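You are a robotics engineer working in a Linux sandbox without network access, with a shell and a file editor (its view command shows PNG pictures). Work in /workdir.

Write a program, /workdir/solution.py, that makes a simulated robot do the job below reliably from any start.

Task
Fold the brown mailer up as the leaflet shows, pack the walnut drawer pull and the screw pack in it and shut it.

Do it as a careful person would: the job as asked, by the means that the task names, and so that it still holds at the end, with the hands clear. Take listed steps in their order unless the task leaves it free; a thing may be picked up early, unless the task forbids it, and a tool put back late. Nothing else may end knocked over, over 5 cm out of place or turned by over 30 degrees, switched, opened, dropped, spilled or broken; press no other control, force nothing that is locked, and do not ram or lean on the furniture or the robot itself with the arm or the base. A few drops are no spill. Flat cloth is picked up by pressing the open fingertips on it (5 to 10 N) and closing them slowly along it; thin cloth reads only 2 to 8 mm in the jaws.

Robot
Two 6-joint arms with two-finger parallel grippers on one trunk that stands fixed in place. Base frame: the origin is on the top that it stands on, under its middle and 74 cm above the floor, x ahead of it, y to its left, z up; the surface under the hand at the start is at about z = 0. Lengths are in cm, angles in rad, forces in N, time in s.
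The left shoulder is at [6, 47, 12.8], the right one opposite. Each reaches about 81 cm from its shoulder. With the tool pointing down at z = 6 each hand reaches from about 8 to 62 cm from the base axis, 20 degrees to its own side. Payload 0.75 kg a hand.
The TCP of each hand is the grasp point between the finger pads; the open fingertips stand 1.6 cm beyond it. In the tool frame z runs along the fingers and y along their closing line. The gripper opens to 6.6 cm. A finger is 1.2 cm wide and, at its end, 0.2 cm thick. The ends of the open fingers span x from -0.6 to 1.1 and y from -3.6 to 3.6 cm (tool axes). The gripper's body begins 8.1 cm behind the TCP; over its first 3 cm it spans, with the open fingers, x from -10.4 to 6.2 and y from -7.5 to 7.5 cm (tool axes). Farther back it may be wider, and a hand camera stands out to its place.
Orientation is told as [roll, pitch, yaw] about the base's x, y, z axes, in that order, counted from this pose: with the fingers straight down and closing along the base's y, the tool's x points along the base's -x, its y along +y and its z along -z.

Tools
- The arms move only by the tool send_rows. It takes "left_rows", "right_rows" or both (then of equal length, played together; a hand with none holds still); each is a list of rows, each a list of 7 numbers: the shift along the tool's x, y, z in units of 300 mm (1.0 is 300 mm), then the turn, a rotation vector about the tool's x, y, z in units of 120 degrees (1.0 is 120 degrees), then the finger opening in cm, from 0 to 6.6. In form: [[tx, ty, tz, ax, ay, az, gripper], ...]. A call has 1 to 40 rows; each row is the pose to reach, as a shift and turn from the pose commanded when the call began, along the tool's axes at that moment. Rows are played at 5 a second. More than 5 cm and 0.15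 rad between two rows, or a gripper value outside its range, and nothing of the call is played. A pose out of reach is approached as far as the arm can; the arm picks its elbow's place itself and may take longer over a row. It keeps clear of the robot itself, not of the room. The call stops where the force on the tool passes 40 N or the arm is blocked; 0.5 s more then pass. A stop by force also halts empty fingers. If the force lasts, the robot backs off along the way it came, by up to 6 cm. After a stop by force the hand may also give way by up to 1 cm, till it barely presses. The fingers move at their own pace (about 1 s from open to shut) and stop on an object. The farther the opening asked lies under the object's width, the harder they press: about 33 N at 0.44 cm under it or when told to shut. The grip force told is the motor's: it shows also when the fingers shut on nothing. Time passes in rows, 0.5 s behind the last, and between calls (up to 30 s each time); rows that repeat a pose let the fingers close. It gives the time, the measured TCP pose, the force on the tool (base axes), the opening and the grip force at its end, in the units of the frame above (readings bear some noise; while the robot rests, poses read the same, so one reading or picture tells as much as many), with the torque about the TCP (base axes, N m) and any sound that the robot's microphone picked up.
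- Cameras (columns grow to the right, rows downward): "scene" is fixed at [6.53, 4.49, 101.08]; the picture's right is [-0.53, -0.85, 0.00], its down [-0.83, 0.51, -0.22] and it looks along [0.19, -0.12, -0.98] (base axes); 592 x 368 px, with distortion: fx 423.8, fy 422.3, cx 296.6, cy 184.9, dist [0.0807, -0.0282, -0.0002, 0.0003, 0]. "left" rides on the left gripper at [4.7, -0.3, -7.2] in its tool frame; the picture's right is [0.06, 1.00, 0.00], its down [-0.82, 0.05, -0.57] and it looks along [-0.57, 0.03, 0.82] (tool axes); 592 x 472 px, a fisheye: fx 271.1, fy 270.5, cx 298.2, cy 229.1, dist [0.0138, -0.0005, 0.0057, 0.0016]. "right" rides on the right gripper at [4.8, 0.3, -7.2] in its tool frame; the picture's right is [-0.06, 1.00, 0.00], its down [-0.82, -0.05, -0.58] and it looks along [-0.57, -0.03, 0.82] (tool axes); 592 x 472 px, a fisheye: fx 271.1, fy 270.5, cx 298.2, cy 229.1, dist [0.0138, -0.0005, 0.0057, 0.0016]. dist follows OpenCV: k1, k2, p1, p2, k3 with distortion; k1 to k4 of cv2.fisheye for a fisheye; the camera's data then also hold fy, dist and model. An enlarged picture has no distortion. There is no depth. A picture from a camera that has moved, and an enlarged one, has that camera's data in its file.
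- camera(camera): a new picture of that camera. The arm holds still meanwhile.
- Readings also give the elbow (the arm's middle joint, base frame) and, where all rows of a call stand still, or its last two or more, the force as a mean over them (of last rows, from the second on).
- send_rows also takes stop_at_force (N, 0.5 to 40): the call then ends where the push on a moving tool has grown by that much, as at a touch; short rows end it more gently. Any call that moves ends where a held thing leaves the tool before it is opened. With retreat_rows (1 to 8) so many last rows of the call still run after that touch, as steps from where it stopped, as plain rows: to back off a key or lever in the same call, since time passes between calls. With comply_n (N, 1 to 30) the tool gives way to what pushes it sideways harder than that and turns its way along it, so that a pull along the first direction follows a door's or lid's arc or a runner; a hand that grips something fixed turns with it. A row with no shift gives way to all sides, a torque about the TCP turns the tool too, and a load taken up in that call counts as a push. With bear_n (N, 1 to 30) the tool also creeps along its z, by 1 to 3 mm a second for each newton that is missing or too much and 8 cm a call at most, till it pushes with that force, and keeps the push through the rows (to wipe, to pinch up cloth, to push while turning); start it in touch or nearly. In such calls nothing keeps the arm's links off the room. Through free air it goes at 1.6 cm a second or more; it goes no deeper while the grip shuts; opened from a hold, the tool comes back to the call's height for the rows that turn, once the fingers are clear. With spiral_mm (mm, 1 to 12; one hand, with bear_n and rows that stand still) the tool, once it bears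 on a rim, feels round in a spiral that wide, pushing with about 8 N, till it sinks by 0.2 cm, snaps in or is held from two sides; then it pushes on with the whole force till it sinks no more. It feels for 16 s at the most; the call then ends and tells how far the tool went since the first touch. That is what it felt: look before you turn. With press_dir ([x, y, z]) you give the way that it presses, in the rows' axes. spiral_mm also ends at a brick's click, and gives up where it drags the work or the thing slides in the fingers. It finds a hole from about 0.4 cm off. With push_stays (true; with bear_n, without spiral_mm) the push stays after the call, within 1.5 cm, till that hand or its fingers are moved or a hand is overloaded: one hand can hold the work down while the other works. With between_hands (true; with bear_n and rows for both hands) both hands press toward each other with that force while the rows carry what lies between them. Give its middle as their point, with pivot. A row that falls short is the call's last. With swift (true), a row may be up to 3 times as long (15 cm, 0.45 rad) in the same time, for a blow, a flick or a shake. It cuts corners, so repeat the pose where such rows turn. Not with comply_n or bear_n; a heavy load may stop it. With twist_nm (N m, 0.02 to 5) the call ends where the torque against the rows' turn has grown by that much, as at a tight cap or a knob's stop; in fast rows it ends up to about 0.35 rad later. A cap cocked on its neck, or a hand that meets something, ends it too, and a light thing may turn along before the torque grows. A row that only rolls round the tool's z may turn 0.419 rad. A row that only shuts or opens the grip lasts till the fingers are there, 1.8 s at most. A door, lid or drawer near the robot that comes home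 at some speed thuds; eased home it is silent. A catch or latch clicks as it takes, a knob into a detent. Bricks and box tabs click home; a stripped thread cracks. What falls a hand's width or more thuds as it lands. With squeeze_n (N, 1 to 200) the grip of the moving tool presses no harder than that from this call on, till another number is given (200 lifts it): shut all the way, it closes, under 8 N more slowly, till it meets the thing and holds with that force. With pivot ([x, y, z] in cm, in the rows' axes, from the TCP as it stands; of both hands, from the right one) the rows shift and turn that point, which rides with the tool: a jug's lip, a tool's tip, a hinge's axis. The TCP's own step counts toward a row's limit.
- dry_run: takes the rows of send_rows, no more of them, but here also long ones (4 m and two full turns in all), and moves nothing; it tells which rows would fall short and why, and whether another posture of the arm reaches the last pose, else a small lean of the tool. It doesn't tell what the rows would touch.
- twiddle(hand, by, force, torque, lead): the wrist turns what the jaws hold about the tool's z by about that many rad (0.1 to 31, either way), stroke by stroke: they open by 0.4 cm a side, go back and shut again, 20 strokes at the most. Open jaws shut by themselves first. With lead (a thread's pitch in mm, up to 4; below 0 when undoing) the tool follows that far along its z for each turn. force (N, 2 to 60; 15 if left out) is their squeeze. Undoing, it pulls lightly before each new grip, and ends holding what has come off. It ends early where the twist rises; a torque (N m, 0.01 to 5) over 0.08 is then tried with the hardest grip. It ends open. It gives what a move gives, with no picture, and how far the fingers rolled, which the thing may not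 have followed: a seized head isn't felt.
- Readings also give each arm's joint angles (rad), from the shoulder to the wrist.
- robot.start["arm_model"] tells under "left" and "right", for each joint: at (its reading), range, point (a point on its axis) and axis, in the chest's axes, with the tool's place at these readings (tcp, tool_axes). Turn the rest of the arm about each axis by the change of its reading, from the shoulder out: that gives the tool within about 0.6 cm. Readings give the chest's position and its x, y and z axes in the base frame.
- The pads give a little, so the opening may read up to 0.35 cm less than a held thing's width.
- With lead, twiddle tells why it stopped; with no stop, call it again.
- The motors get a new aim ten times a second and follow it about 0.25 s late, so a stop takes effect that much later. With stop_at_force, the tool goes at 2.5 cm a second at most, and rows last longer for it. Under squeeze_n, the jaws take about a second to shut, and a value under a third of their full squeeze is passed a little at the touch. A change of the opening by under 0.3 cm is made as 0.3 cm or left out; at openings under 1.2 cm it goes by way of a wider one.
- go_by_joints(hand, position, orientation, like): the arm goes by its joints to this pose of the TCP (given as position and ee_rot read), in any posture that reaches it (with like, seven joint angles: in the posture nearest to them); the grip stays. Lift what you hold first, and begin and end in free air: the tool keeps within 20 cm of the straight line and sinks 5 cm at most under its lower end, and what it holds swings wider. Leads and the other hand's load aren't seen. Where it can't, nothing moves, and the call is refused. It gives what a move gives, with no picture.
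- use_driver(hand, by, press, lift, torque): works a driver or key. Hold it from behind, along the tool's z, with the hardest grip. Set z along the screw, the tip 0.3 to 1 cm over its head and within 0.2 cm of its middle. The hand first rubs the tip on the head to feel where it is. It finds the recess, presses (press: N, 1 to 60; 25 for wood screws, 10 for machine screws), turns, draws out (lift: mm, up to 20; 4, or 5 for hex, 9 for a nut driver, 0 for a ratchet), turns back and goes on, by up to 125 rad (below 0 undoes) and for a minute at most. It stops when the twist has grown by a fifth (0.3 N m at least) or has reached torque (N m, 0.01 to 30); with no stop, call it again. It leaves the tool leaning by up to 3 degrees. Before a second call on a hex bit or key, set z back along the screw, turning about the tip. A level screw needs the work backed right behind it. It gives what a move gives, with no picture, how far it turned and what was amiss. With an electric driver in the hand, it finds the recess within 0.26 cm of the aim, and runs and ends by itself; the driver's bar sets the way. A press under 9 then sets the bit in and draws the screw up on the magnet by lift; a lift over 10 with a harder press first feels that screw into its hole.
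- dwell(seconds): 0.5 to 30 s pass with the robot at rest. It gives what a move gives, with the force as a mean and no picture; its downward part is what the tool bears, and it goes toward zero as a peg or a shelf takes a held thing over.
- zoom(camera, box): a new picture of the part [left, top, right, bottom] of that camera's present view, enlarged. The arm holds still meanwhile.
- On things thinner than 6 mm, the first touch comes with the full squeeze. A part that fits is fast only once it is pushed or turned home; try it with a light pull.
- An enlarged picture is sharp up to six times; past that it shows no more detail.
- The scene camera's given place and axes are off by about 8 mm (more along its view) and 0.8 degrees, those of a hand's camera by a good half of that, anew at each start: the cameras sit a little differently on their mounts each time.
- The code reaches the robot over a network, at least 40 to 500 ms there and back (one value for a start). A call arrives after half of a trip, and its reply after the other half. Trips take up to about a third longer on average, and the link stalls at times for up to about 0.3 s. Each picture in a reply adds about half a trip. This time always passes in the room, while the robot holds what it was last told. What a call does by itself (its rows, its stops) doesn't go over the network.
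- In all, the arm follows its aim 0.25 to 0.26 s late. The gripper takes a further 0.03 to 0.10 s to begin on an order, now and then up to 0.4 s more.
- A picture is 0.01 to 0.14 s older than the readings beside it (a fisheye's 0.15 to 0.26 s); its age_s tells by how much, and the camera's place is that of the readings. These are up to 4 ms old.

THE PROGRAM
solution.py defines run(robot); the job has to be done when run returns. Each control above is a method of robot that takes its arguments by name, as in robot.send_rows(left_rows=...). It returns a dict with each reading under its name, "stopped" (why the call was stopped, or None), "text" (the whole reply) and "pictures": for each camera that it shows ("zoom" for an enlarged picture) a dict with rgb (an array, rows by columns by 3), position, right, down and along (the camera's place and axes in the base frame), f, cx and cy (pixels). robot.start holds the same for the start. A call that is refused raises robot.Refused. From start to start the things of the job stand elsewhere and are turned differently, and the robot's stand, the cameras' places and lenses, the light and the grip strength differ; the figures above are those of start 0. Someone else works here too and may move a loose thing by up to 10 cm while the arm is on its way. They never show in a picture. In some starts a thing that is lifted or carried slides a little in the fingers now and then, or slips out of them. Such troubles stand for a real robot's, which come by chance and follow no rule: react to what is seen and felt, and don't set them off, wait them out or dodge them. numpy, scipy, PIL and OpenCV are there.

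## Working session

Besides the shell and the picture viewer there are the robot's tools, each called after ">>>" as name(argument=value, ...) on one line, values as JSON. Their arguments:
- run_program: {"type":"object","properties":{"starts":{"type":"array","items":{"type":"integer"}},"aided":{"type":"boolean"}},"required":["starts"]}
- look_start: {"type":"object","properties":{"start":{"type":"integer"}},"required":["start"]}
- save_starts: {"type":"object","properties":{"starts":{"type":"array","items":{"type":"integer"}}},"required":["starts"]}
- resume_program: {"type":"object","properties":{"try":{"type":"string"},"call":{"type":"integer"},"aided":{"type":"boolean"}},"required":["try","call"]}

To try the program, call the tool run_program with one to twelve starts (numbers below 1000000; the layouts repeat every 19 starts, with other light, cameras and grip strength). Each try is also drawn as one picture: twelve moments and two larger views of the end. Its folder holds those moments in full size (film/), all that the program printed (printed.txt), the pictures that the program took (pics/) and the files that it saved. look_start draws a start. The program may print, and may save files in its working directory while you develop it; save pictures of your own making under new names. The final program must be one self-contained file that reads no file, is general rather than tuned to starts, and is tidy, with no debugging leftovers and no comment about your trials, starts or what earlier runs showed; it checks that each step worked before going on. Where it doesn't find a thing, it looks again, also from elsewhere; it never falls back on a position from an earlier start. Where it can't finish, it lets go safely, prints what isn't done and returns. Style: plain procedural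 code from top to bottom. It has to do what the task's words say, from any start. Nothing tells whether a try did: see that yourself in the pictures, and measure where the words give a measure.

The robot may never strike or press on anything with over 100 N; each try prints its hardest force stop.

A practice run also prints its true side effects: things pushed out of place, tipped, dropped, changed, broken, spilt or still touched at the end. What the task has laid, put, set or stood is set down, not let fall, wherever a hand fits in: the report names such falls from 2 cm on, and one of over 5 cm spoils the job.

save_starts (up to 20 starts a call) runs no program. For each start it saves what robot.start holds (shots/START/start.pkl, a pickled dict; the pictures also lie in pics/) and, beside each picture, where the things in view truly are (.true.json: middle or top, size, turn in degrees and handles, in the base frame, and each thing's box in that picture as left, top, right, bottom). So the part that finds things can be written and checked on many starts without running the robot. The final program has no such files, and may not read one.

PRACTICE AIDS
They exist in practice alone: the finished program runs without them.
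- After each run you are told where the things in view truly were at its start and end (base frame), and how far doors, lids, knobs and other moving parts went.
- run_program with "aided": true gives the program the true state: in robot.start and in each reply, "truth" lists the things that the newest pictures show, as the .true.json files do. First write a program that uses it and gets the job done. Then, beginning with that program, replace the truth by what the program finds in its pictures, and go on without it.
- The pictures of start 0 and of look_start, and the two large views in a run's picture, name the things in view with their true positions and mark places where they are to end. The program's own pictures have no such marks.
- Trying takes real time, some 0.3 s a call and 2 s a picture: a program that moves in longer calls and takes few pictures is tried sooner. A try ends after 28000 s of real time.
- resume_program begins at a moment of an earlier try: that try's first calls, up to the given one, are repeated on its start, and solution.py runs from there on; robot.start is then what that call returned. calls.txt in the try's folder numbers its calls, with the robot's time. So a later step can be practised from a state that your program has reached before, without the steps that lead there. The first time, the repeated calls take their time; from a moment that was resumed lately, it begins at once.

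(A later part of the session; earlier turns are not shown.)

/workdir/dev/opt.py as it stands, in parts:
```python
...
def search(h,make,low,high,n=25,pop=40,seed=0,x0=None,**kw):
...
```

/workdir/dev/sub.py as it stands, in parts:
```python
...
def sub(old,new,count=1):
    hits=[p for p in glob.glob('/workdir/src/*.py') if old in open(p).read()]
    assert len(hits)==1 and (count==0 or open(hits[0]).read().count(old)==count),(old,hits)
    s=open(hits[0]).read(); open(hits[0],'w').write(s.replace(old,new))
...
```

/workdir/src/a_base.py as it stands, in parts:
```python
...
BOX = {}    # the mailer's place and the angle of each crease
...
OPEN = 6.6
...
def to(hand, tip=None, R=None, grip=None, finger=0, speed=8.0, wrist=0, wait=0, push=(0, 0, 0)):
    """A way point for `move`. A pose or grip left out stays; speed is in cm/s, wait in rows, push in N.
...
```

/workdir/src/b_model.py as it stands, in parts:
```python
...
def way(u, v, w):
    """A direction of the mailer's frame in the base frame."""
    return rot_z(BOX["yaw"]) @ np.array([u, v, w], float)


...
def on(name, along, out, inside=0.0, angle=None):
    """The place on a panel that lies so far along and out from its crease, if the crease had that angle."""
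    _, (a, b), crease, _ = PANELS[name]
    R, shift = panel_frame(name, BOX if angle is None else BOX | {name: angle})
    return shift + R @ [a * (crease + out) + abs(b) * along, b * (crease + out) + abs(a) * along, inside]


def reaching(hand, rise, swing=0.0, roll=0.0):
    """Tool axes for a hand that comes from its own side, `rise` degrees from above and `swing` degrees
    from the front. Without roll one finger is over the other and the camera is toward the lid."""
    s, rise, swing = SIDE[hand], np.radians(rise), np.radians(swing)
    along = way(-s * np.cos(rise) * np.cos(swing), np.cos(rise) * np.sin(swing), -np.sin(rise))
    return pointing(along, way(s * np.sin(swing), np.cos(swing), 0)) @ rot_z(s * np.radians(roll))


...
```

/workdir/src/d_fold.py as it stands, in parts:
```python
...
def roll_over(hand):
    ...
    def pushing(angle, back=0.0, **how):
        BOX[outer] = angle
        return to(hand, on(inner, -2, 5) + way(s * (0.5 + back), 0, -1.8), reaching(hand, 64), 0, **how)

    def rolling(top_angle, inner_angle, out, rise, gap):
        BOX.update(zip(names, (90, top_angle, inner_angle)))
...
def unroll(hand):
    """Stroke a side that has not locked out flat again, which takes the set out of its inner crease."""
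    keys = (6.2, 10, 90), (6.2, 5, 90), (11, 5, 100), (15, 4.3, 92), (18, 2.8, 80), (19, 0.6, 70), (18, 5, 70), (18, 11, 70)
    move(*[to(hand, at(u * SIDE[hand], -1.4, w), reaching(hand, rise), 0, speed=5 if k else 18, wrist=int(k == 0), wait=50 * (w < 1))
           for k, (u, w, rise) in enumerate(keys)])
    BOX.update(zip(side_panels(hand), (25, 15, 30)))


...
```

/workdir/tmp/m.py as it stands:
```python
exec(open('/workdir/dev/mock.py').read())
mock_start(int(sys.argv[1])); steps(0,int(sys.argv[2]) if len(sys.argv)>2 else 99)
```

```bash
cd /workdir && cat src/e_pack.py src/e_shut.py src/f_run.py; cat dev/e.py; cat dev/full.py; cat mk
```

```text
# ---------------------------------------------------------------- the goods

PACK, PULL = "screw pack", "walnut drawer pull"
GOODS = {PACK: (6.2, 3.6, 2.2), PULL: (11.6, 2.2, 2.6)}
GRASP_HEIGHT = {PACK: 0.8, PULL: 1.3}
PARKING = {PACK: ((37, 37, -0.35), (31, 45, 0)), PULL: ((31, 45, 0), (37, 37, -0.35))}   # x, y and heading, on the left
SLOTS = {PACK: (2.5, 2.5), PULL: (0, -1.6)}                                              # u on the hand's side, and v


def corners(name, place, scale=1):
    signs = np.array([(a, b, c) for a in (-0.5, 0, 0.5) for b in (-0.5, 0.5) for c in (0, 1)])
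    return signs * scale * GOODS[name] @ rot_z(place[2]).T + [*place[:2], 0]


def in_mailer(points):
    """Base frame points as u and v."""
    return (np.asarray(points)[..., :2] - box_place()[:2]) @ rot_z(BOX["yaw"])[:2, :2]


def in_tray(points):
    return BOX["front wall"] > 45 and (np.abs(in_mailer(points)) < (9.2, 5.7)).all()


def colour_of(camera, name):
    """Where a picture shows the pull's red wood or the pack's yellow, which glare may have paled."""
    hue, warm, light = camera["hue"], camera["warm"], camera["light"]
    mask = (hue > 0.045 if name == PULL else hue < -0.085) & (warm > 0.2) & (light > 0.12)
    if name == PACK:
        mask |= (hue < -0.1 * warm - 0.012) & (warm > 0.1) & (light > 1.1)
    return cv2.medianBlur(mask.astype(np.uint8), 5)


def spot_thing(camera, name):
    """A thing's x, y and heading from the patch of its colour that best has its shape. None if there is none."""
    mask, best = colour_of(camera, name), (0.5, None)
    _, labels, boxes, _ = cv2.connectedComponentsWithStats(mask)
    for k in 1 + np.argsort(-boxes[1:, 4])[:15]:
        pixels = np.argwhere(labels == k)[:, ::-1]
        patch, directions = cv2.fillConvexPoly(np.zeros_like(mask), cv2.convexHull(pixels), 1), rays(camera, pixels)
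        points = camera["position"] + directions * (0.7 * GOODS[name][2] - camera["position"][2]) / directions[:, 2:]
        x, y, _ = middle = points.mean(0)
        if len(pixels) < 80 or directions[:, 2].max() > -0.4 or not (-6 < x < 58 and abs(y) < 57):
            continue

        def overlap(place):
            outline = np.round(8 * project(camera, corners(name, place, (1, 0.88, 1)))).astype(np.int32)
            shape = cv2.fillConvexPoly(np.zeros_like(mask), cv2.convexHull(outline), 1, shift=3)
            return cv2.countNonZero(shape & patch) / cv2.countNonZero(shape | patch)

        long_way = np.linalg.svd(points - middle, full_matrices=False)[2][0]
        fit = climb(overlap, [x, y, np.arctan2(long_way[1], long_way[0])], [0.4, 0.4, 0.1], 3)
        best = fit if fit[0] > best[0] else best
    return best[1]


def grasp(hand, name, place, back=0.0, **how):
    """The way point that holds a thing at a place, or lies so far back from it.
    The hand leans away from the open lid or the arm's own foot where these are near."""
    along, home = rot_z(place[2])[:, 0], np.r_[SHOULDER[hand][:2] - place[:2], 0]
    if in_tray(place):
        lean = way(0, 1, 0) * np.interp(in_mailer(place)[1], (-1.3, 2.5), (0.035, 0.35))
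    else:
        lean = unit(home) * np.interp(np.linalg.norm(home), (14, 22), (0.52, 0))
    R = turn(np.cross(lean, UP)) @ pointing(-UP, np.copysign(1, along @ home) * along)
    foot = CARD * in_tray(place) + GOODS[name][1] / 2 * abs(R[2, 1])
    return to(hand, np.r_[place[:2], foot] - (GRASP_HEIGHT[name] + back) * R[:, 2], R, **how)


def sightings(name):
    """Places where a thing may be: where it was last, then what the cameras show as the hands go over the table."""
    yield JOB["goods"].get(name)
    yield spot_thing(look("scene"), name)
    for x, y in ((26, 34), (22, 17), (38, 26), (12, 26)):
        for hand in ("right", "left"):
            withdraw(but=hand)
            move(to(hand, np.array([x, -SIDE[hand] * y, 26]), pointing(-UP, [0, -SIDE[hand], 0]), OPEN, speed=18, wrist=1, wait=1))
            yield spot_thing(look(hand), name)
            yield spot_thing(look("scene"), name)


def hover_over(name):
    """Find a thing and bring the hand on its side right over it, by that hand's camera. Gives the hand."""
    for place in sightings(name):
        hand = None if place is None else "left" if place[1] > 0 else "right"
        for _ in range(TRIES):
            if place is None:
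                break
            withdraw(but=hand)
            move(grasp(hand, name, place, 7.5, grip=OPEN, speed=18, wrist=1, wait=1))
            before, place = place, spot_thing(look(hand), name)
            if place is not None and np.linalg.norm(place[:2] - before[:2]) < 1 and abs(np.sin(place[2] - before[2])) < 0.15:
                JOB["goods"][name] = place
                return hand
    raise Trouble(f"the {name} is not to be found")


def holding(hand):
    return 0.6 < opening(hand) < 4


def let_off(hand, *path):
    ARM[hand]["busy"] = None
    move(*path)


def take(name):
    """Take a thing by its sides and lift it. Gives the hand."""
    for _ in range(TRIES):
        hand = hover_over(name)
        place, width = JOB["goods"][name], GOODS[name][1]
        wide = width + (1 if in_tray(place) else 2.8)
        move(to(hand, grip=wide), grasp(hand, name, place, 3), grasp(hand, name, place, speed=5, wait=1),
             to(hand, grip=width + 0.3), to(hand, grip=0, wait=2))
        ARM[hand]["busy"] = name
        if holding(hand) and move(grasp(hand, name, place, 7 if in_tray(place) else 4)) and holding(hand):
            return hand
        let_off(hand, to(hand, grip=wide, wait=2), grasp(hand, name, place, 7.5))
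    raise Trouble(f"the {name} cannot be picked up")


def put(hand, name, place):
    """Carry a held thing to a place and set it down. False if it was lost on the way."""
    inside = in_tray(place)
    if holding(hand):
        move(grasp(hand, name, place, 7 if inside else 4, speed=12), grasp(hand, name, place, 1.1, speed=5),
             grasp(hand, name, place, 0.05, speed=2.5))
    if not holding(hand):
        let_off(hand, to(hand, aim(hand) + 4 * UP))
        JOB["goods"].pop(name)
        return False
    let_off(hand, to(hand, grip=opening(hand) + (0.7 if inside else 1.6), wait=3), grasp(hand, name, place, 7.5, speed=5))
    JOB["goods"][name] = place
    return True


def park_goods():
    """Lay both things aside, out of the way of the blank and of the hands that fold it."""
    for name in GOODS:
        hover_over(name)
    order = sorted(GOODS, key=lambda name: np.hypot(JOB["goods"][name][0] - 34, abs(JOB["goods"][name][1]) - 41))
    for name, other in zip(order, order[::-1]):
        for _ in range(TRIES):
            hand = take(name)
            spots = np.array(PARKING[name]) * [1, -SIDE[hand], -SIDE[hand]]
            room = [min(cdist(corners(name, spot), corners(other, JOB["goods"][other])).min(), 3.5) for spot in spots]
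            if put(hand, name, spots[np.argmax(room)]):
                break
        else:
            raise Trouble(f"the {name} keeps slipping")


def lies_in_tray(name):
    """Whether a thing is seen in the tray, clear of where the lid's wings come down."""
    inspect()
    places = (spot_thing(look_closely(camera, card_points(BOX)), name) for camera in ("scene", *HANDS))
    return any(place is not None and (np.abs(in_mailer(corners(name, place))) < (7.8, 5.7)).all() for place in places)


def stow(name):
    unpin()
    for _ in range(TRIES):
        hand = take(name)
        s, (u, v) = SIDE[hand], SLOTS[name]
        if not in_tray(JOB["goods"][name]):
            move(to(hand, at(19 * s, -1, 8), reaching(hand, 90, 0, 90), speed=12))
            inspect()
        if put(hand, name, np.r_[at(s * u, v, 0)[:2], BOX["yaw"]]) and lies_in_tray(name):
            return
    raise Trouble(f"the {name} does not come to lie in the mailer")


# ---------------------------------------------------------------- shutting

def lead_lid(hand):
    """Fold the tuck flap under, take flap and lid between the fingertips, lead the flap in behind the
    front wall, and press the lid down."""
    along, upright = 4.6 * SIDE[hand], reaching(hand, 62, 0, 90)

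    def one_finger(name, out, lid, flap, lean, gap=0.0, **how):
        BOX.update({"lid": lid, "tuck flap": flap})
        R = tilted(upright, lean)
        return touch(hand, name, along, out, BOX[name], R, finger_toward(R, way(0, 1 if name == "lid" else -1, 0)), gap, **how)

    def both_fingers(lid, flap, out):
        BOX.update({"lid": lid, "tuck flap": flap})
        front, back = on("tuck flap", along, out, -0.28), on("lid", along, 5.8, -0.32)
        lean = np.degrees(np.arcsin(unit(back - front)[2]))
        return to(hand, (front + back) / 2 + lead, tilted(upright, lean), np.linalg.norm(back - front), speed=3)

    now, lead = (BOX["lid"], BOX["tuck flap"]), np.zeros(3)
    if not tucked():
        move(one_finger("tuck flap", 3.2, *now, -15, 2.5, speed=18, wrist=1), one_finger("tuck flap", 3.2, *now, -15, speed=4),
             *[one_finger("tuck flap", 3.2, *key, -20, speed=4) for key in ((5, 62), (22, 76)) if key[0] > now[0]])
        for key in ((33, 92, 3.2), (42, 106, 3.3), (51, 115, 3.3), (57, 117, 3.3), (68, 117, 3.2)):
            if not holds(OTHER[hand], "rim"):
                move(to(hand, grip=OPEN), to(hand, aim(hand) + 8 * UP))
                return unpin()
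            if not move(both_fingers(*key)):
                break
            lead = lag(hand)
    else:
        move(one_finger("lid", 7, *now, 8, 3, grip=4.5, speed=18, wrist=1))
    grip = ARM[hand]["grip"]
    move(one_finger("lid", 6.8, 77, 98, 8, grip=grip, speed=2))
    unpin()
    move(*[one_finger("lid", 7, lid, 90, 3, grip=grip, speed=2) for lid in (84, 90)])
    if lag(hand)[2] > -0.8:
        move(to(hand, push=-8 * UP, wait=100))
    move(to(hand), to(hand, aim(hand) + 0.6 * UP, speed=2), to(hand, aim(hand) + 8 * UP))


def tucked():
    """Whether the flap's end is down behind the front wall."""
    end = on("tuck flap", 0, 4.69)
    return end[2] < 5 and in_mailer(end)[1] > -6


def open_lid(hand):
    """Lift the lid with the fingers under its flap and lean it back, so that it can be led in afresh."""
    def under(lid, aside=0, **how):
        BOX["lid"] = lid
        return to(hand, on("tuck flap", (6 + aside) * SIDE[hand], 1.8, 1.6), reaching(hand, 8, np.interp(lid, (-50, 50), (30, 8)), 90), 0, **how)

    now = BOX["lid"]
    move(under(now, 6, speed=18, wrist=-1), *[under(lid, speed=6) for lid in np.linspace(now, -60, 8)], to(hand, wait=20),
         under(-35), under(-10), under(-10, 6))


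def shut_lid():
    inspect("lid", "tuck flap")
    for attempt in range(TRIES):
        if BOX["lid"] > 5 and not tucked():
            pin("left", "rim")
            open_lid("right")
        if attempt and not tucked():
            unpin()
            inspect("lid", "tuck flap")
            for name in GOODS:
                if not lies_in_tray(name):
                    stow(name)
        pin("left", "rim")
        lead_lid("right")
        inspect("lid", "tuck flap")
        if BOX["lid"] > 85:
            return
    raise Trouble("the lid does not stay shut")


# ---------------------------------------------------------------- the job

def begin(robot):
    JOB.update(robot=robot, reading=robot.start, heard=0, table={}, surveys=[], goods={},
               errors={"scene": np.zeros(6), "left": np.zeros(12), "right": np.zeros(12)})
    BOX.update(dict.fromkeys(PANELS, 0.0) | dict(zip(PLACE, WORK_PLACE)))
    for hand in HANDS:
        ARM[hand] = dict(offset=np.zeros(6), way=np.zeros(6), grip=OPEN, busy=None)
        adopt_pose(hand)
    JOB["cameras"] = {name: develop(name, picture) for name, picture in robot.start["pictures"].items()}


def find_blank():
    move(lookout("left") | lookout("right"))
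    for hand in HANDS:
        jump(hand, ARM[hand]["q"] - [0, 0.03, 0, 0, 0, 0])
    survey()


def let_go():
    """Set down what is held, take the load off the card, and clear the hands away."""
    unpin()
    for hand in HANDS:
        name = ARM[hand]["busy"]
        if name in GOODS:
            put(hand, name, JOB["goods"][name])
        let_off(hand, to(hand, grip=max(ARM[hand]["grip"], 3), wait=2))
    withdraw()


STEPS = (("find the mailer", find_blank),
         ("lay the goods aside", park_goods),
         ("bring the mailer to its place", place_blank),
         ("fold up the front wall", fold_front_wall),
         ("fold up the back wall", fold_back_wall),
         ("fold in the ears", fold_ears),
         ("fold and lock the right side wall", fold_side, "right"),
         ("fold and lock the left side wall", fold_side, "left"),
         ("fold the lid's wings and flap", fold_wings_and_flap),
         ("pack the screw pack", stow, PACK),
         ("pack the drawer pull", stow, PULL),
         ("shut the lid", shut_lid))


def run(robot):
    begin(robot)
    done = 0
    try:
        for _, step, *args in STEPS:
            step(*args)
            done += 1
        print("The mailer is folded, packed and shut.")
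    except (Trouble, robot.Refused) as trouble:
        print(f"Stopped: {trouble}. Not done: {'; '.join(words for words, *_ in STEPS[done:])}.")
        try:
            let_go()
        except (Trouble, robot.Refused) as more:
            print(f"The hands are not clear: {more}.")
def body():
    BOX.update(zip(side_panels('right'),(52,40,79)))
    for k in range(2):
        unroll('right'); inspect(*side_panels('right')); BOX.update({n:KNOWN[n]['now'] for n in side_panels('right')})
        if roll_over('right'): break
def run(robot): start_dev(robot,body,[(54,19,302)])
def run(robot): start_dev(robot,steps)
#!/bin/bash
# mk experiment.py : build solution.py from the sources, the harness and an experiment
cd /workdir; cat src/*.py dev/harness.py "$@" > solution.py; python3 -m py_compile solution.py
```

```bash
cd /workdir && cat src/c_see.py; diff <(sed -n '/^def roll_over/,/^def fold_side/p' bak/src_0700/d_fold.py) <(sed -n '/^def roll_over/,/^def unroll/p' src/d_fold.py)
```

```text
# ---------------------------------------------------------------- cameras

def project(camera, points):
    q = (points - camera["position"]) @ camera["axes"].T
    model, k = camera.get("model"), camera.get("dist")
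    if model == "fisheye":
        r = np.hypot(q[..., 0], q[..., 1]) + 1e-9
        t = np.arctan2(r, q[..., 2])
        scale = t * (1 + k[0] * t ** 2 + k[1] * t ** 4 + k[2] * t ** 6 + k[3] * t ** 8) / r
    else:
        scale = 1 / np.maximum(q[..., 2], 1e-3)
        if model == "radial":
            r2 = np.minimum((q[..., 0] ** 2 + q[..., 1] ** 2) * scale ** 2, 1.5)
            scale = scale * (1 + k[0] * r2 + k[1] * r2 ** 2 + k[4] * r2 ** 3)
    return np.clip(np.stack([camera["cx"] + camera["f"] * scale * q[..., 0],
                             camera["cy"] + camera.get("fy", camera["f"]) * scale * q[..., 1]], -1), -9999, 9999)


def rays(camera, pixels):
    xy = (np.asarray(pixels, float) - [camera["cx"], camera["cy"]]) / [camera["f"], camera.get("fy", camera["f"])]
    model, k = camera.get("model"), camera.get("dist")
    t = d = np.linalg.norm(xy, axis=-1, keepdims=True) + 1e-9
    for _ in range(8):
        if model == "fisheye":
            t = d / (1 + k[0] * t ** 2 + k[1] * t ** 4 + k[2] * t ** 6 + k[3] * t ** 8)
        elif model == "radial":
            t = d / (1 + k[0] * t ** 2 + k[1] * t ** 4 + k[4] * t ** 6)
    if model != "fisheye":
        t = np.arctan(t)
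    return np.concatenate([xy / d * np.sin(t), np.cos(t)], -1) @ camera["axes"]


def sample(image, pixels):
    cells = pixels.astype(np.float32).reshape(-1, pixels.shape[-2], 2)
    return cv2.remap(image, cells, None, cv2.INTER_LINEAR, borderValue=0).reshape(pixels.shape[:-1])


def shifted(camera, change):
    """The camera moved by change[:3] and turned by change[3:], in base axes."""
    return dict(camera, position=camera["position"] + change[:3], axes=camera["axes"] @ turn(change[3:]).T)


def corrected(camera, errors):
    """A camera's true place, given the six errors of its mount and, on a hand, the six of the arm's joints."""
    place, axes = camera["given"]
    tcp, R = np.zeros(3), np.eye(3)
    if camera["name"] in HANDS:
        tcp, R = links(camera["name"], camera["joints"] + errors[6:])[:2]
    return dict(camera, position=tcp + R @ (place + errors[:3]), axes=axes @ turn(errors[3:6]).T @ R.T)


def develop(name, picture):
    """Add a picture's true camera place, and its colours as measured against the bare table."""
    place, axes = np.array(picture["position"], float), np.array([picture["right"], picture["down"], picture["along"]])
    camera = dict(picture, name=name, given=(place, axes))
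    if name in HANDS:
        tcp, R = links(name, read_joints(name))[:2]
        camera.update(joints=read_joints(name), given=(R.T @ (place - tcp), axes @ R))
    camera = corrected(camera, JOB["errors"][name])
    rgb = cv2.GaussianBlur(picture["rgb"].astype(np.float32), (0, 0), 0.7)
    table = project(camera, np.array([(x, y, 0) for x in range(-4, 44) for y in range(-44, 45)]))
    colours = np.column_stack([sample(channel, table) for channel in cv2.split(rgb)])
    grey = colours[(colours.min(1) > 45) & (colours[:, 0] < 1.3 * colours[:, 2])]
    if len(grey) > 50:
        JOB["table"][name] = np.median(grey[grey[:, 1] >= np.median(grey[:, 1])], axis=0)
    red, green, blue = cv2.split(rgb / JOB["table"].get(name, np.float32(130)))
    light, warm = (red + green + blue) / 3, np.log((red + 0.04) / (blue + 0.04))
    card = ((warm > 0.27) & (light > 0.12)).astype(np.float32) - ((warm <= 0.27) & (light > 0.45))
    return dict(camera, light=light, warm=warm, tint=red - blue, card=card, hue=np.log((red + 0.04) / (green + 0.04)) - 0.42 * warm)


def look(name):
    return develop(name, JOB["robot"].camera(camera=name)["pictures"][name])


def look_closely(name, points):
    """An enlarged picture that holds these points, at no finer a scale than keeps its edges crisp."""
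    camera = dict(JOB["cameras"][name], joints=read_joints(name) if name in HANDS else None)
    pixels, size = project(corrected(camera, JOB["errors"][name]), points), camera["rgb"].shape[1::-1]
    margin = 0.12 * np.ptp(pixels, axis=0).max()
    low = np.clip(pixels.min(0) - margin, 0, np.subtract(size, 60))
    high = np.clip(pixels.max(0) + margin, low + 60, size)
    picture = JOB["robot"].zoom(camera=name, box=[int(x) for x in (*low, *high)])["pictures"]["zoom"]
    k = min(pixel_size(picture) / 0.085, 1)
    return develop(name, dict(picture, rgb=cv2.resize(picture["rgb"], None, fx=k, fy=k, interpolation=cv2.INTER_AREA),
                              f=k * picture["f"], cx=k * (picture["cx"] + 0.5) - 0.5, cy=k * (picture["cy"] + 0.5) - 0.5))


# ---------------------------------------------------------------- the mailer in pictures

def silhouette(camera, points):
    mask = np.zeros(camera["card"].shape, np.float32)
    corners = np.round(8 * project(camera, points)).astype(np.int32)
    for k in range(len(PANELS)):
        cv2.fillPoly(mask, [corners[OWNER == k]], 1, shift=3)
    return mask


def cover(cameras, state):
    """How much more card than table the pictures show where the mailer would be, in square cm."""
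    points = card_points(state)
    return sum(np.vdot(silhouette(camera, points), camera["card"]) * pixel_size(camera) ** 2 for camera in cameras)


def pixel_size(camera):
    return np.linalg.norm(np.subtract(camera["position"], [*WORK_PLACE[:2], 0])) / camera["f"]


def expected_edges(camera, state):
    """The stretches of rim and crease that a camera should see: their numbers, pixels, the way across
    them, their length in pixels, and whether they stand against the background (which is then ahead)."""
    points = card_points(state)
    middles, shown = (points + points[NEXT]) / 2, np.ones(len(points), bool)
    for k, name in enumerate(PANELS):
        R, shift = panel_frame(name, state)
        eye, flat = (camera["position"] - shift) @ R, (middles - shift) @ R
        behind = np.flatnonzero(flat[:, 2] * np.sign(eye[2]) < -0.1)
        crossing = flat[behind] + (eye - flat[behind]) * flat[behind, 2:] / (flat[behind, 2:] - eye[2])
        shown[behind[panel_at(crossing[:, :2]) == k]] = False
    folded = np.array([abs(state.get(name, 0)) > 25 for name in PANELS])
    numbers = np.flatnonzero(shown & ((BEYOND < 0) | ((BEYOND < OWNER) & folded[OWNER])))
    first, last = project(camera, points[numbers]), project(camera, points[NEXT[numbers]])
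    pixels, across = (first + last) / 2, unit((last - first)[:, ::-1] * [1, -1] + 1e-9)
    inner, outer = sample(silhouette(camera, points), np.array([pixels - 3 * across, pixels + 3 * across]))
    across[inner < outer] *= -1
    return numbers, pixels, across, np.linalg.norm(last - first, axis=1), np.minimum(inner, outer) < 0.5


def contrast(camera, pixels, across, outer, steps):
    """The picture's values across each edge, and its contrast over four pixels at each of the steps."""
    lines = pixels[:, None] + steps[:, None] * across[:, None]
    values = np.where(outer[:, None], sample(camera["tint"], lines), sample(camera["light"], lines))
    card = sample(camera["card"], lines)
    drop = (values[:, :-8] - values[:, 8:]) / (np.maximum(values[:, :-8], values[:, 8:]).clip(0) + 0.06)
    known = np.minimum(np.abs(card[:, :-8]), np.abs(card[:, 8:])) > 0.5
    return values, known, np.where(outer[:, None], drop * (card[:, 8:] < 0), 1.6 * np.abs(drop)) * known * (card[:, :-8] > 0)


def agreement(cameras, state):
    """How well the pictures bear out a state of the mailer, by its cover and its edges."""
    total = cover(cameras, state)
    for camera in cameras:
        _, pixels, across, lengths, outer = expected_edges(camera, state)
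        _, known, strength = contrast(camera, pixels, across, outer, np.arange(-3, 3.1, 0.5))
        total += 2 * pixel_size(camera) * (lengths * known.any(1)) @ (np.clip(strength.max(1) / 0.4, 0, 1) - 0.5)
    return total


def find_edges(camera, reach):
    """Where the mailer's edges show, within `reach` pixels of where they are expected, and how many should."""
    numbers, pixels, across, lengths, outer = expected_edges(camera, BOX)
    steps = np.arange(-reach - 2, reach + 2.1, 0.5)
    values, known, strength = contrast(camera, pixels, across, outer, steps)
    best = strength.argmax(1)
    peak = (values[:, 3:-5] - values[:, 5:-3]) ** 2 * (np.abs(np.arange(strength.shape[1]) - best[:, None]) <= 5)
    points, normals = card_points(BOX)[numbers], np.array([panel_frame(name, BOX)[0][:, 2] for name in PANELS])
    face = project(camera, points + CARD / 2 * normals[OWNER[numbers]]) - project(camera, points)
    offset = peak @ steps[4:-4] / (peak.sum(1) + 1e-9) - outer * np.abs(np.sum(face * across, 1))
    good = (strength.max(1) > 0.3) & (best > 0) & (best < strength.shape[1] - 1) & (lengths > 0.1 / pixel_size(camera))
    edges = numbers, pixels + offset[:, None] * across, across * np.where(outer, 1, 0.6)[:, None]
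    return tuple(part[good] for part in edges), known[:, known.shape[1] // 2].sum()


def edge_misses(camera, edges, points):
    numbers, found, across = edges
    return np.sum((project(camera, (points[numbers] + points[NEXT[numbers]]) / 2) - found) * across, 1)


def fit_box(cameras, names):
    """Fit the mailer's place and the angles of these creases to pictures. False if they don't bear it out.

    The other raised creases and the cameras are allowed some play, which is not kept.
    """
    believed, keys = dict(BOX), PLACE + names
    for _ in range(2):
        for name in names:
            states = [BOX | {name: BOX[name] + change} for change in range(-120, 121, 3) if -50 < BOX[name] + change < 120]
            states = [state for state in states if card_points(state)[:, 2].min() > -0.6] or [BOX]
            BOX.update(max(states, key=lambda state: agreement(cameras, state) - 0.05 * abs(state[name] - believed[name])))
        BOX.update(zip(keys, climb(lambda x: agreement(cameras, BOX | dict(zip(keys, x))), [BOX[key] for key in keys],
                                   [0.6, 0.6, 0.05] + [3] * len(names), 1)[1]))
    heights = card_points(BOX)[:, 2]
    others = {name: BOX[name] for k, name in enumerate(PANELS) if name not in names and heights[OWNER == k].max() > 2}
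    keys, spread = keys + tuple(others), np.r_[1, 1, 0.1, [10] * len(names), [2] * len(others)]
    play_of = np.array([[(0.15 if camera["name"] in HANDS else 0.04) / pixel_size(camera)] for camera in cameras])
    start, z = np.array([BOX[key] for key in keys]), np.zeros(len(keys) + 2 * len(cameras))
    for reach in (6, 4, 4):
        found = [find_edges(camera, reach) for camera in cameras]

        def misses(z):
            points = card_points(BOX | dict(zip(keys, start + spread * z[:len(keys)])))
            slips = play_of * z[len(keys):].reshape(-1, 2)
            return np.concatenate([2 * z] + [edge_misses(camera, edges, points) + edges[2] @ slip
                                             for camera, (edges, _), slip in zip(cameras, found, slips)])

        z = least_squares(misses, z, loss="cauchy", f_scale=reach / 3, max_nfev=15).x
        BOX.update(zip(keys, start + spread * z[:len(keys)]))
    BOX.update(others)
    return np.sum(np.abs(misses(z)[len(z):]) < 1.5) > max(60, 0.38 * sum(count for _, count in found))


def find_box(cameras, turns):
    """Search the table for the mailer, trying that many headings."""
    starts = [box_place() + [0, 0, 2 * np.pi * k / turns] for k in range(turns)]
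    tries = [climb(lambda place: cover(cameras, placed(place)), start, [4, 4, 0.25], 4) for start in starts]
    x, y, yaw = max(tries, key=lambda result: result[0])[1]
    BOX.update(x=x, y=y, yaw=wrap(yaw))


def lookout(hand, swing=0.0, **how):
    """The way point from which a hand's camera overlooks the work place."""
    s, spin = SIDE[hand], rot_z(-SIDE[hand] * np.radians(swing))
    tip = [WORK_PLACE[0] + 3, 0, 0] + spin @ [0, -s * 19, 28]
    return to(hand, tip, spin @ pointing([0, s * 0.6, -1], [0, -s, 0]), OPEN, speed=20, wait=1, **how)


def idle_hands():
    return [hand for hand in HANDS if not ARM[hand]["busy"]]


def withdraw(but=None, swing=0):
    """Send the idle hands to their lookouts."""
    for hand in idle_hands():
        point = lookout(hand, swing, wrist=1)
        if hand != but and np.linalg.norm(point[hand]["tip"] - where(hand)[0]) > 1:
            move(point)


def inspect(*names):
    """Look at the mailer, from elsewhere if need be, and note its place and the angles of these creases."""
    believed = dict(BOX)
    for attempt, swing in enumerate((0, 0, -25, 20)):
        withdraw(swing=swing)
        BOX.update(believed)
        if attempt:
            find_box([look(name) for name in ("scene", *idle_hands())], 12)
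        if fit_box([look_closely(name, card_points(BOX)) for name in ("scene", *idle_hands())], names):
            return
    raise Trouble("the mailer is not to be made out")


# ---------------------------------------------------------------- calibration

def trace_blank(camera):
    """Follow the flat blank's edge in a picture whose camera is only roughly known. None if it doesn't fit."""
    points, change = card_points(BOX), np.zeros(6)
    for reach in (32, 24, 16, 10, 6, 4, 4):
        edges, _ = find_edges(shifted(camera, change), reach)
        if len(edges[0]) < 50:
            return None
        firm = (1 + reach / 4) * np.repeat([0.3, 10], 3)
        change = least_squares(lambda c: np.r_[edge_misses(shifted(camera, c), edges, points), firm * c], change,
                               loss="soft_l1" if reach > 10 else "cauchy", f_scale=max(0.5, reach / 10), max_nfev=30).x
    close = np.abs(edge_misses(shifted(camera, change), edges, points)) < 1
    return tuple(part[close] for part in edges) if close.mean() > 0.7 else None


def view_weight(camera, edges):
    """Turns a view's misses into six numbers of unit spread, allowing for the play in the arm."""
    play_of = np.repeat([0.06, 0.002], 3) * (1 if camera["name"] in HANDS else 0.2)
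    points = card_points(BOX)
    slopes = [edge_misses(shifted(camera, change), edges, points) - edge_misses(camera, edges, points) for change in np.diag(play_of)]
    _, strength, directions = np.linalg.svd(slopes, full_matrices=False)
    return directions / np.sqrt(strength ** 2 + 0.6 ** 2)[:, None]


def calibrate(surveys):
    """Solve for the errors of cameras and joints, and for the blank's place in each survey. False if they don't fit."""
    of_hand = [0.4, 0.4, 0.4, 0.01, 0.01, 0.01, 0.015, 0.01, 0.01, 0.04, 0.04, 0.05]
    spread = np.r_[[1.0] * 3, [0.015] * 3, of_hand, of_hand, [5, 5, 0.2] * len(surveys)]

    def unpacked(z):
        x = z * spread
        places = [place + change for (place, _), change in zip(surveys, x[30:].reshape(-1, 3))]
        return {"scene": x[:6], "left": x[6:18], "right": x[18:30]}, places

    def misses(z):
        (errors, places), out = unpacked(z), [z]
        for place, (_, views) in zip(places, surveys):
            points = card_points(placed(place))
            out += [weight @ edge_misses(corrected(camera, errors[camera["name"]]), edges, points) for camera, edges, weight in views]
        return np.concatenate(out)

    z = least_squares(misses, np.zeros(len(spread)), loss="soft_l1", f_scale=2.0, max_nfev=25).x
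    if np.mean(np.abs(misses(z)[len(z):])) > 2:
        return False
    JOB["errors"], places = unpacked(z)
    BOX.update(placed(places[-1]))
    for hand, arm in ARM.items():
        arm.update(q=arm["q"] + JOB["errors"][hand][6:] - arm["offset"], offset=JOB["errors"][hand][6:])
    return True


def survey():
    """Find the flat blank, then show it to every camera from several sides to calibrate them and the arms."""
    for swing in (0, -25, 20):
        move(lookout("left", swing) | lookout("right", swing))
        overview = [look(name) for name in ("scene", *HANDS)]
        find_box(overview + overview[:1], 12)
        middle = np.clip(at(0, 5, 0), [19, -12, 0], [30, 12, 0])
        cameras = overview[1:] + [look_closely("scene", card_points(BOX))]
        for out, up, lean_in, lean_ahead, roll in ((15, 13, 0.1, 0.0, 0.0), (13, 10, 0.3, -0.4, 1.1), (9, 9, 0.65, 0.0, 0.2),
                                                   (13, 12, 0.3, 0.3, -1.1), (14, 8, 0.2, -0.35, -0.4)):
            point = {}
            for hand, s in SIDE.items():
                R = pointing([lean_ahead, s * lean_in, -1], [0, -s, 0]) @ rot_z(s * roll)
                point |= to(hand, middle + [0, -s * out, up], R, speed=18, wrist=1, wait=1)
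            move(point)
            cameras += [look(hand) for hand in HANDS]
        views = [(camera, edges, view_weight(camera, edges)) for camera in cameras if (edges := trace_blank(camera))]
        surveys = JOB["surveys"] + [(box_place(), views)]
        if all(sum(camera["name"] == hand for camera, _, _ in views) >= 3 for hand in HANDS) and calibrate(surveys):
            JOB["surveys"] = surveys
            return
    raise Trouble("the flat mailer is not to be made out")


4a5
>     The tab only goes down if the top's crease has set well, so that one is held folded for a while.
12,13d12
<         if curled > 45:
<             return to(hand, on(outer, -2, 5.3) + way(s * (0.1 + back), 0, -0.6), reaching(hand, 57), OPEN, -inward, **how)
17c16
<         BOX.update({top: top_angle, inner: inner_angle})
---
>         BOX.update(zip(names, (90, top_angle, inner_angle)))
20c19
<         return to(hand, tip, reaching(hand, rise), grip, inward, speed=3)
---
>         return to(hand, tip, reaching(hand, rise), grip, inward, speed=3, wait=35 * (top_angle == 90))
22,23c21,22
<     move(pushing(raised, 3, speed=18, wrist=1), *[pushing(angle, speed=5) for angle in np.linspace(raised, 90, 4)])
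<     points = [rolling(*key) for key in ROLLING if key[0] + key[1] > min(curled + 10, 160)]
---
>     move(pushing(raised, 3, speed=18, wrist=1), *[pushing(angle, speed=5) for angle in np.linspace(raised, 90 - curled / 2, 4)])
>     points = [rolling(*key) for key in ROLLING if key[0] + key[1] > curled + 10]
33c32
< def fold_side(hand):
---
> def unroll(hand):
```

```bash
cd /workdir && cp -r src bak/src_0755 && cat dev/sub.py && python3 - <<'E'
import sys; sys.path.insert(0,'dev')
from sub import *
import re
s=open('src/d_fold.py').read()
m=re.search(r'def unroll\(hand\):.*?\n\n\n',s,re.S)
open('dev/unroll.py','w').write(m.group(0))
open('src/d_fold.py','w').write(s.replace(m.group(0),''))
sub('''        BOX[outer] = angle
        return to(hand, on(inner, -2, 5)''','''        BOX[outer] = angle
        if curled > 45:
            return to(hand, on(outer, -2, 5.3) + way(s * (0.1 + back), 0, -0.6), reaching(hand, 57), OPEN, -inward, **how)
        return to(hand, on(inner, -2, 5)''')
sub('np.linspace(raised, 90 - curled / 2, 4)','np.linspace(raised, 90, 4)')
sub('key[0] + key[1] > curled + 10]','key[0] + key[1] > min(curled + 10, 160)]')
E
cat dev/harness.py; timeout 500 python3 tmp/m.py 6 | tail -15; ./mk dev/full.py
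```

```text
import re,glob
def sub(old,new,count=1):
    hits=[p for p in glob.glob('/workdir/src/*.py') if old in open(p).read()]
    assert len(hits)==1 and (count==0 or open(hits[0]).read().count(old)==count),(old,hits)
    s=open(hits[0]).read(); open(hits[0],'w').write(s.replace(old,new))
def redef(text):
    """replace top-level functions by name; unknown ones go after the one before"""
    last=None
    for body in re.split(r'\n\n\n(?=def )',text.strip('\n')):
        name=re.match(r'def (\w+)',body)[1]
        for p in glob.glob('/workdir/src/*.py'):
            s=open(p).read(); m=re.search(r'^def %s\(.*?(?=\n\n\n|\n*\Z)'%name,s,re.S|re.M)
            if m: open(p,'w').write(s[:m.start()]+body+s[m.end():]); break
        else: sub(last,last+'\n\n\n'+body)
        last=body

# ---------------- development harness
import pickle, json, time, sys, os, copy, traceback
np.set_printoptions(precision=2,suppress=True,linewidth=200)
MOCK=False; ASSIST=False; SHOWN={}; KNOWN={}
def box_axes(): return rot_z(BOX['yaw'])
def short(n): return ''.join(w[0] for w in n.split())
def say(*a,both=True):
    for fn in('trace.txt','notes.txt')[:1+both]:
        with open(fn,'a') as f: print(*a,file=f)
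class Spy:
    def __init__(s,robot,n=0): s.robot=robot; s.start=robot.start; s.Refused=robot.Refused; s.n=n; s.log=[]; s.tag=''; s.note(robot.start)
    def note(s,r):
        for t in r.get('truth') or []: KNOWN[t['name'].replace('brown mailer','').strip()]=dict(t,n=s.n)
    def __getattr__(s,name):
        def f(**kw):
            r=getattr(s.robot,name)(**kw); s.n+=1; s.note(r)
            if name in('send_rows','go_by_joints'): s.moved=s.n
            ex=[l for l in r['text'].split('\n') if not l.startswith(('left_','right_','chest','clock','left joints','right joints','taken','stops so far')) and 'of its own' not in l]
            if ex: say('  !',s.n,' / '.join(ex).replace('; the commanded pose is now the measured one',''),both='left the tool' not in r['text'] or any(a['busy'] in GOODS for a in ARM.values()))
            e=dict(n=s.n,name=name,kw={k:v for k,v in kw.items() if 'rows' not in k},r={k:v for k,v in r.items() if k not in('pictures','text')},ARM=copy.deepcopy(ARM),BOX=dict(BOX),JOB={k:copy.deepcopy(v) for k,v in JOB.items() if k not in('robot','cameras','surveys','reading')},reading={k:v for k,v in JOB['reading'].items() if k not in('pictures','text','truth','arm_model')},tag=s.tag)
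            for k,p in (r.get('pictures') or {}).items():
                os.makedirs('p',exist_ok=True); p['file']=fn=f"p/{s.n:03d}_{kw['camera']}.png"; cv2.imwrite(fn,p['rgb'][...,::-1]); e['pic']={a:b for a,b in p.items() if a!='rgb'}
            with open('log.pkl','ab') as fh: pickle.dump(e,fh)
            return r
        return f
def fresh(): return {n:t for n,t in KNOWN.items() if t['n']>=JOB['robot'].__dict__.get('moved',0)}
def local(p): return box_axes().T@(p-at(0,0,0))
def stamp(): return f"[{JOB['robot'].n} {JOB['reading']['clock']:.0f}s]"
def status(tag='',both=False):
    T=fresh(); m=T.get('')
    s=' '.join(f"{short(n)}={t['now']:.0f}" for n,t in sorted(T.items()) if 'now' in t and abs(t['now']-SHOWN.get(n,0))>1.5 and not SHOWN.update({n:t['now']}))
    say(stamp(),tag+':',s,(f"| {m['centre'][0]},{m['centre'][1]},{m['yaw']:.0f}"+(f" t{m['tilt']}" if m['tilt'] else '') if m else ''),'|',*[f"{h[0]}{np.round(10*box_axes().T@(where(h)[0]-aim(h))).astype(int)}"+(f"g{opening(h):.2f}" if abs(opening(h)-ARM[h]['grip'])>0.15 else '') for h in HANDS],both=both)
def mark(tag):
    n=JOB['robot'].n; SHOWN.clear(); status('MARK '+tag,True)
    slim=lambda c:{k:(v[:1,:1].repeat(1,0) if False else v) for k,v in c.items() if k not in('light','warm','tint','card','hue')}
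    j={k:v for k,v in JOB.items() if k not in('robot',)}; j['cameras']={k:slim(c) for k,c in j['cameras'].items()}
    j['surveys']=[(p,[({k:v for k,v in slim(c).items() if k!='rgb'},e,w) for c,e,w in vs]) for p,vs in j['surveys']]
    pickle.dump((n,ARM,BOX,j,KNOWN),open(f'state_{n}.pkl','wb'))
def true_box(T):
    st={n:T[n]['now'] for n in PANELS if n in T}; m=T.get('')
    if m: st.update(x=m['centre'][0],y=m['centre'][1],yaw=np.radians(m['yaw']))
    return st
def caller(k=2):
    f=sys._getframe(k)
    while f.f_code.co_name in('let_off','insist','_inspect'): f=f.f_back
    return f.f_code.co_name
def instrument():
    G=globals(); move0,inspect0,fit0,survey0,spot0,trace0=move,inspect,fit_box,survey,spot_thing,trace_blank
    def _move(*a,**k):
        r=move0(*a,**k); status(caller()); return r
    def _fit(cameras,names):
        before=dict(BOX); t=time.process_time(); r=fit0(cameras,names)
        with open('fits.pkl','ab') as fh: pickle.dump(dict(n=JOB['robot'].n,before=before,after=dict(BOX),names=names,ok=r,files=[c['file'] for c in cameras],fresh=true_box(fresh()),known=true_box(KNOWN),shift=JOB.get('shift')),fh)
        if not r: say(stamp(),'FIT FAILED',names)
        return r
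    def _inspect(*names):
        inspect0(*names); T=true_box(fresh()); K=true_box(KNOWN); out=[]; flag=False
        if 'x' in T:
            d=box_place()-[T[k] for k in PLACE]-JOB.get('shift',0); d[2]=np.degrees(wrap(d[2])); out.append(f"d{np.round(d*[10,10,1]).astype(int)}")
            if np.hypot(*d[:2])>0.35 or abs(d[2])>2:
                flag=True; out.append('BAD')
                if ASSIST: BOX.update(placed(np.array([T[k] for k in PLACE])+JOB.get('shift',0)))
        for n in names:
            out.append(f"{short(n)}={BOX[n]:.0f}"+(f"/{K[n]:.0f}{'' if n in T else '?'}" if n in K else ''))
            if n in T and abs(BOX[n]-T[n])>(25 if 'top' in n or 'inner' in n else 3 if 'wall' in n or abs(T[n])<20 else 6):
                out.append('BAD')
                if ASSIST: BOX[n]=T[n]
        say(stamp(),'see',caller(),*out,*([] if K else [np.round(box_place()*[1,1,57.3],1)]),both=bool(names) or flag)
    def _survey():
        survey0(); T=true_box(KNOWN)
        if 'x' in T: JOB['shift']=(box_place()-[T[k] for k in PLACE])*[1,1,0]
        say(stamp(),'survey',np.round(box_place()*[1,1,57.3],1),'shift',JOB.get('shift'),'views',len(JOB['surveys'][-1][1]))
        say(*[np.round(1000*ARM[h]['offset']) for h in HANDS],both=False)
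    def _spot(camera,name):
        p=spot0(camera,name); t=KNOWN.get(name)
        say(stamp(),'spot',name[-4:],camera['name'],None if p is None else np.round(p*[1,1,57.3],1),*([t['centre'],t['yaw'],t['tilt']] if t else []),both=p is None or (t is not None and np.linalg.norm(p[:2]-t['centre'][:2])>1.2)); return p
    G.update(move=_move,inspect=_inspect,fit_box=_fit,survey=_survey,spot_thing=_spot)
def steps(first=0,last=99):
    for k,(words,step,*args) in list(enumerate(STEPS))[JOB.get('done',first):last]:
        step(*args); JOB['done']=k+1; mark(f'{k+1} {words[-14:]}')
def match(r,f):
    n,a,b,j,k=pickle.load(open(f,'rb'))
    if 'left_position' in r: return sum(np.abs(np.subtract(r[h+'_position'],j['reading'][h+'_position'])).sum() for h in HANDS)
    return sum(np.abs(np.subtract(t['centre'],k[n]['centre'])).sum()+abs(t['yaw']-k[n]['yaw']) for t in r['truth'] if 'centre' in t and 'yaw' in t and (n:=t['name'].replace('brown mailer','').strip()) in k)
def start_dev(robot,body,resume=None):
    spy=Spy(robot); instrument()
    try:
        if resume:
            if not isinstance(resume,str):
                key=lambda r:np.r_[r['left_position'],r['right_position']]
                fs=[f'/workdir/runs/{a:03d}_start{b}/state_{c}.pkl' for a,b,c in resume]
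                resume=fs[0] if len(fs)==1 else min(fs,key=lambda f:match(robot.start,f)); say(resume)
            n,a,b,j,k=pickle.load(open(resume,'rb')); spy.n=n; ARM.update(a); BOX.update(b); JOB.update(j); JOB['robot']=spy; KNOWN.update(k)
        else: begin(spy)
        body()
    except Exception:
        say(stamp() if JOB else '',' < '.join(f.name for f in traceback.extract_tb(sys.exc_info()[2])[:2:-1]),repr(sys.exc_info()[1])); say(traceback.format_exc(),both=False); mark('fail')
roll_over: 2.0s [-0.5  0.8  1.5] [-0.1  1.3 -1.8] hands=2.35
roll_over: 2.0s [-0.5  0.8  1.5] [ 0.3  0.4 -2.2] hands=2.48
roll_over: 2.2s [-0.5  0.8  1.5] [-0.1  1.3 -1.8] hands=2.35
roll_over: 2.4s [-0.5  0.8  1.5] [ 0.   1.2 -1.8] hands=2.37
-- 7 ight side wall 536
roll_over: 1.8s [0.1 1.3 1.8] [ 0.5  0.8 -1.5] hands=2.34
roll_over: 2.0s [0.1 1.3 1.8] [ 0.5  0.8 -1.5] hands=2.35
roll_over: 2.0s [-0.3  0.4  2.2] [ 0.5  0.8 -1.5] hands=2.48
roll_over: 2.2s [0.1 1.3 1.8] [ 0.5  0.8 -1.5] hands=2.35
roll_over: 2.4s [-0.   1.2  1.8] [ 0.5  0.8 -1.5] hands=2.37
-- 8 left side wall 627
-- 9 wings and flap 751
-- 10 the screw pack 780
-- 11 he drawer pull 805
-- 12 shut the lid 864
```

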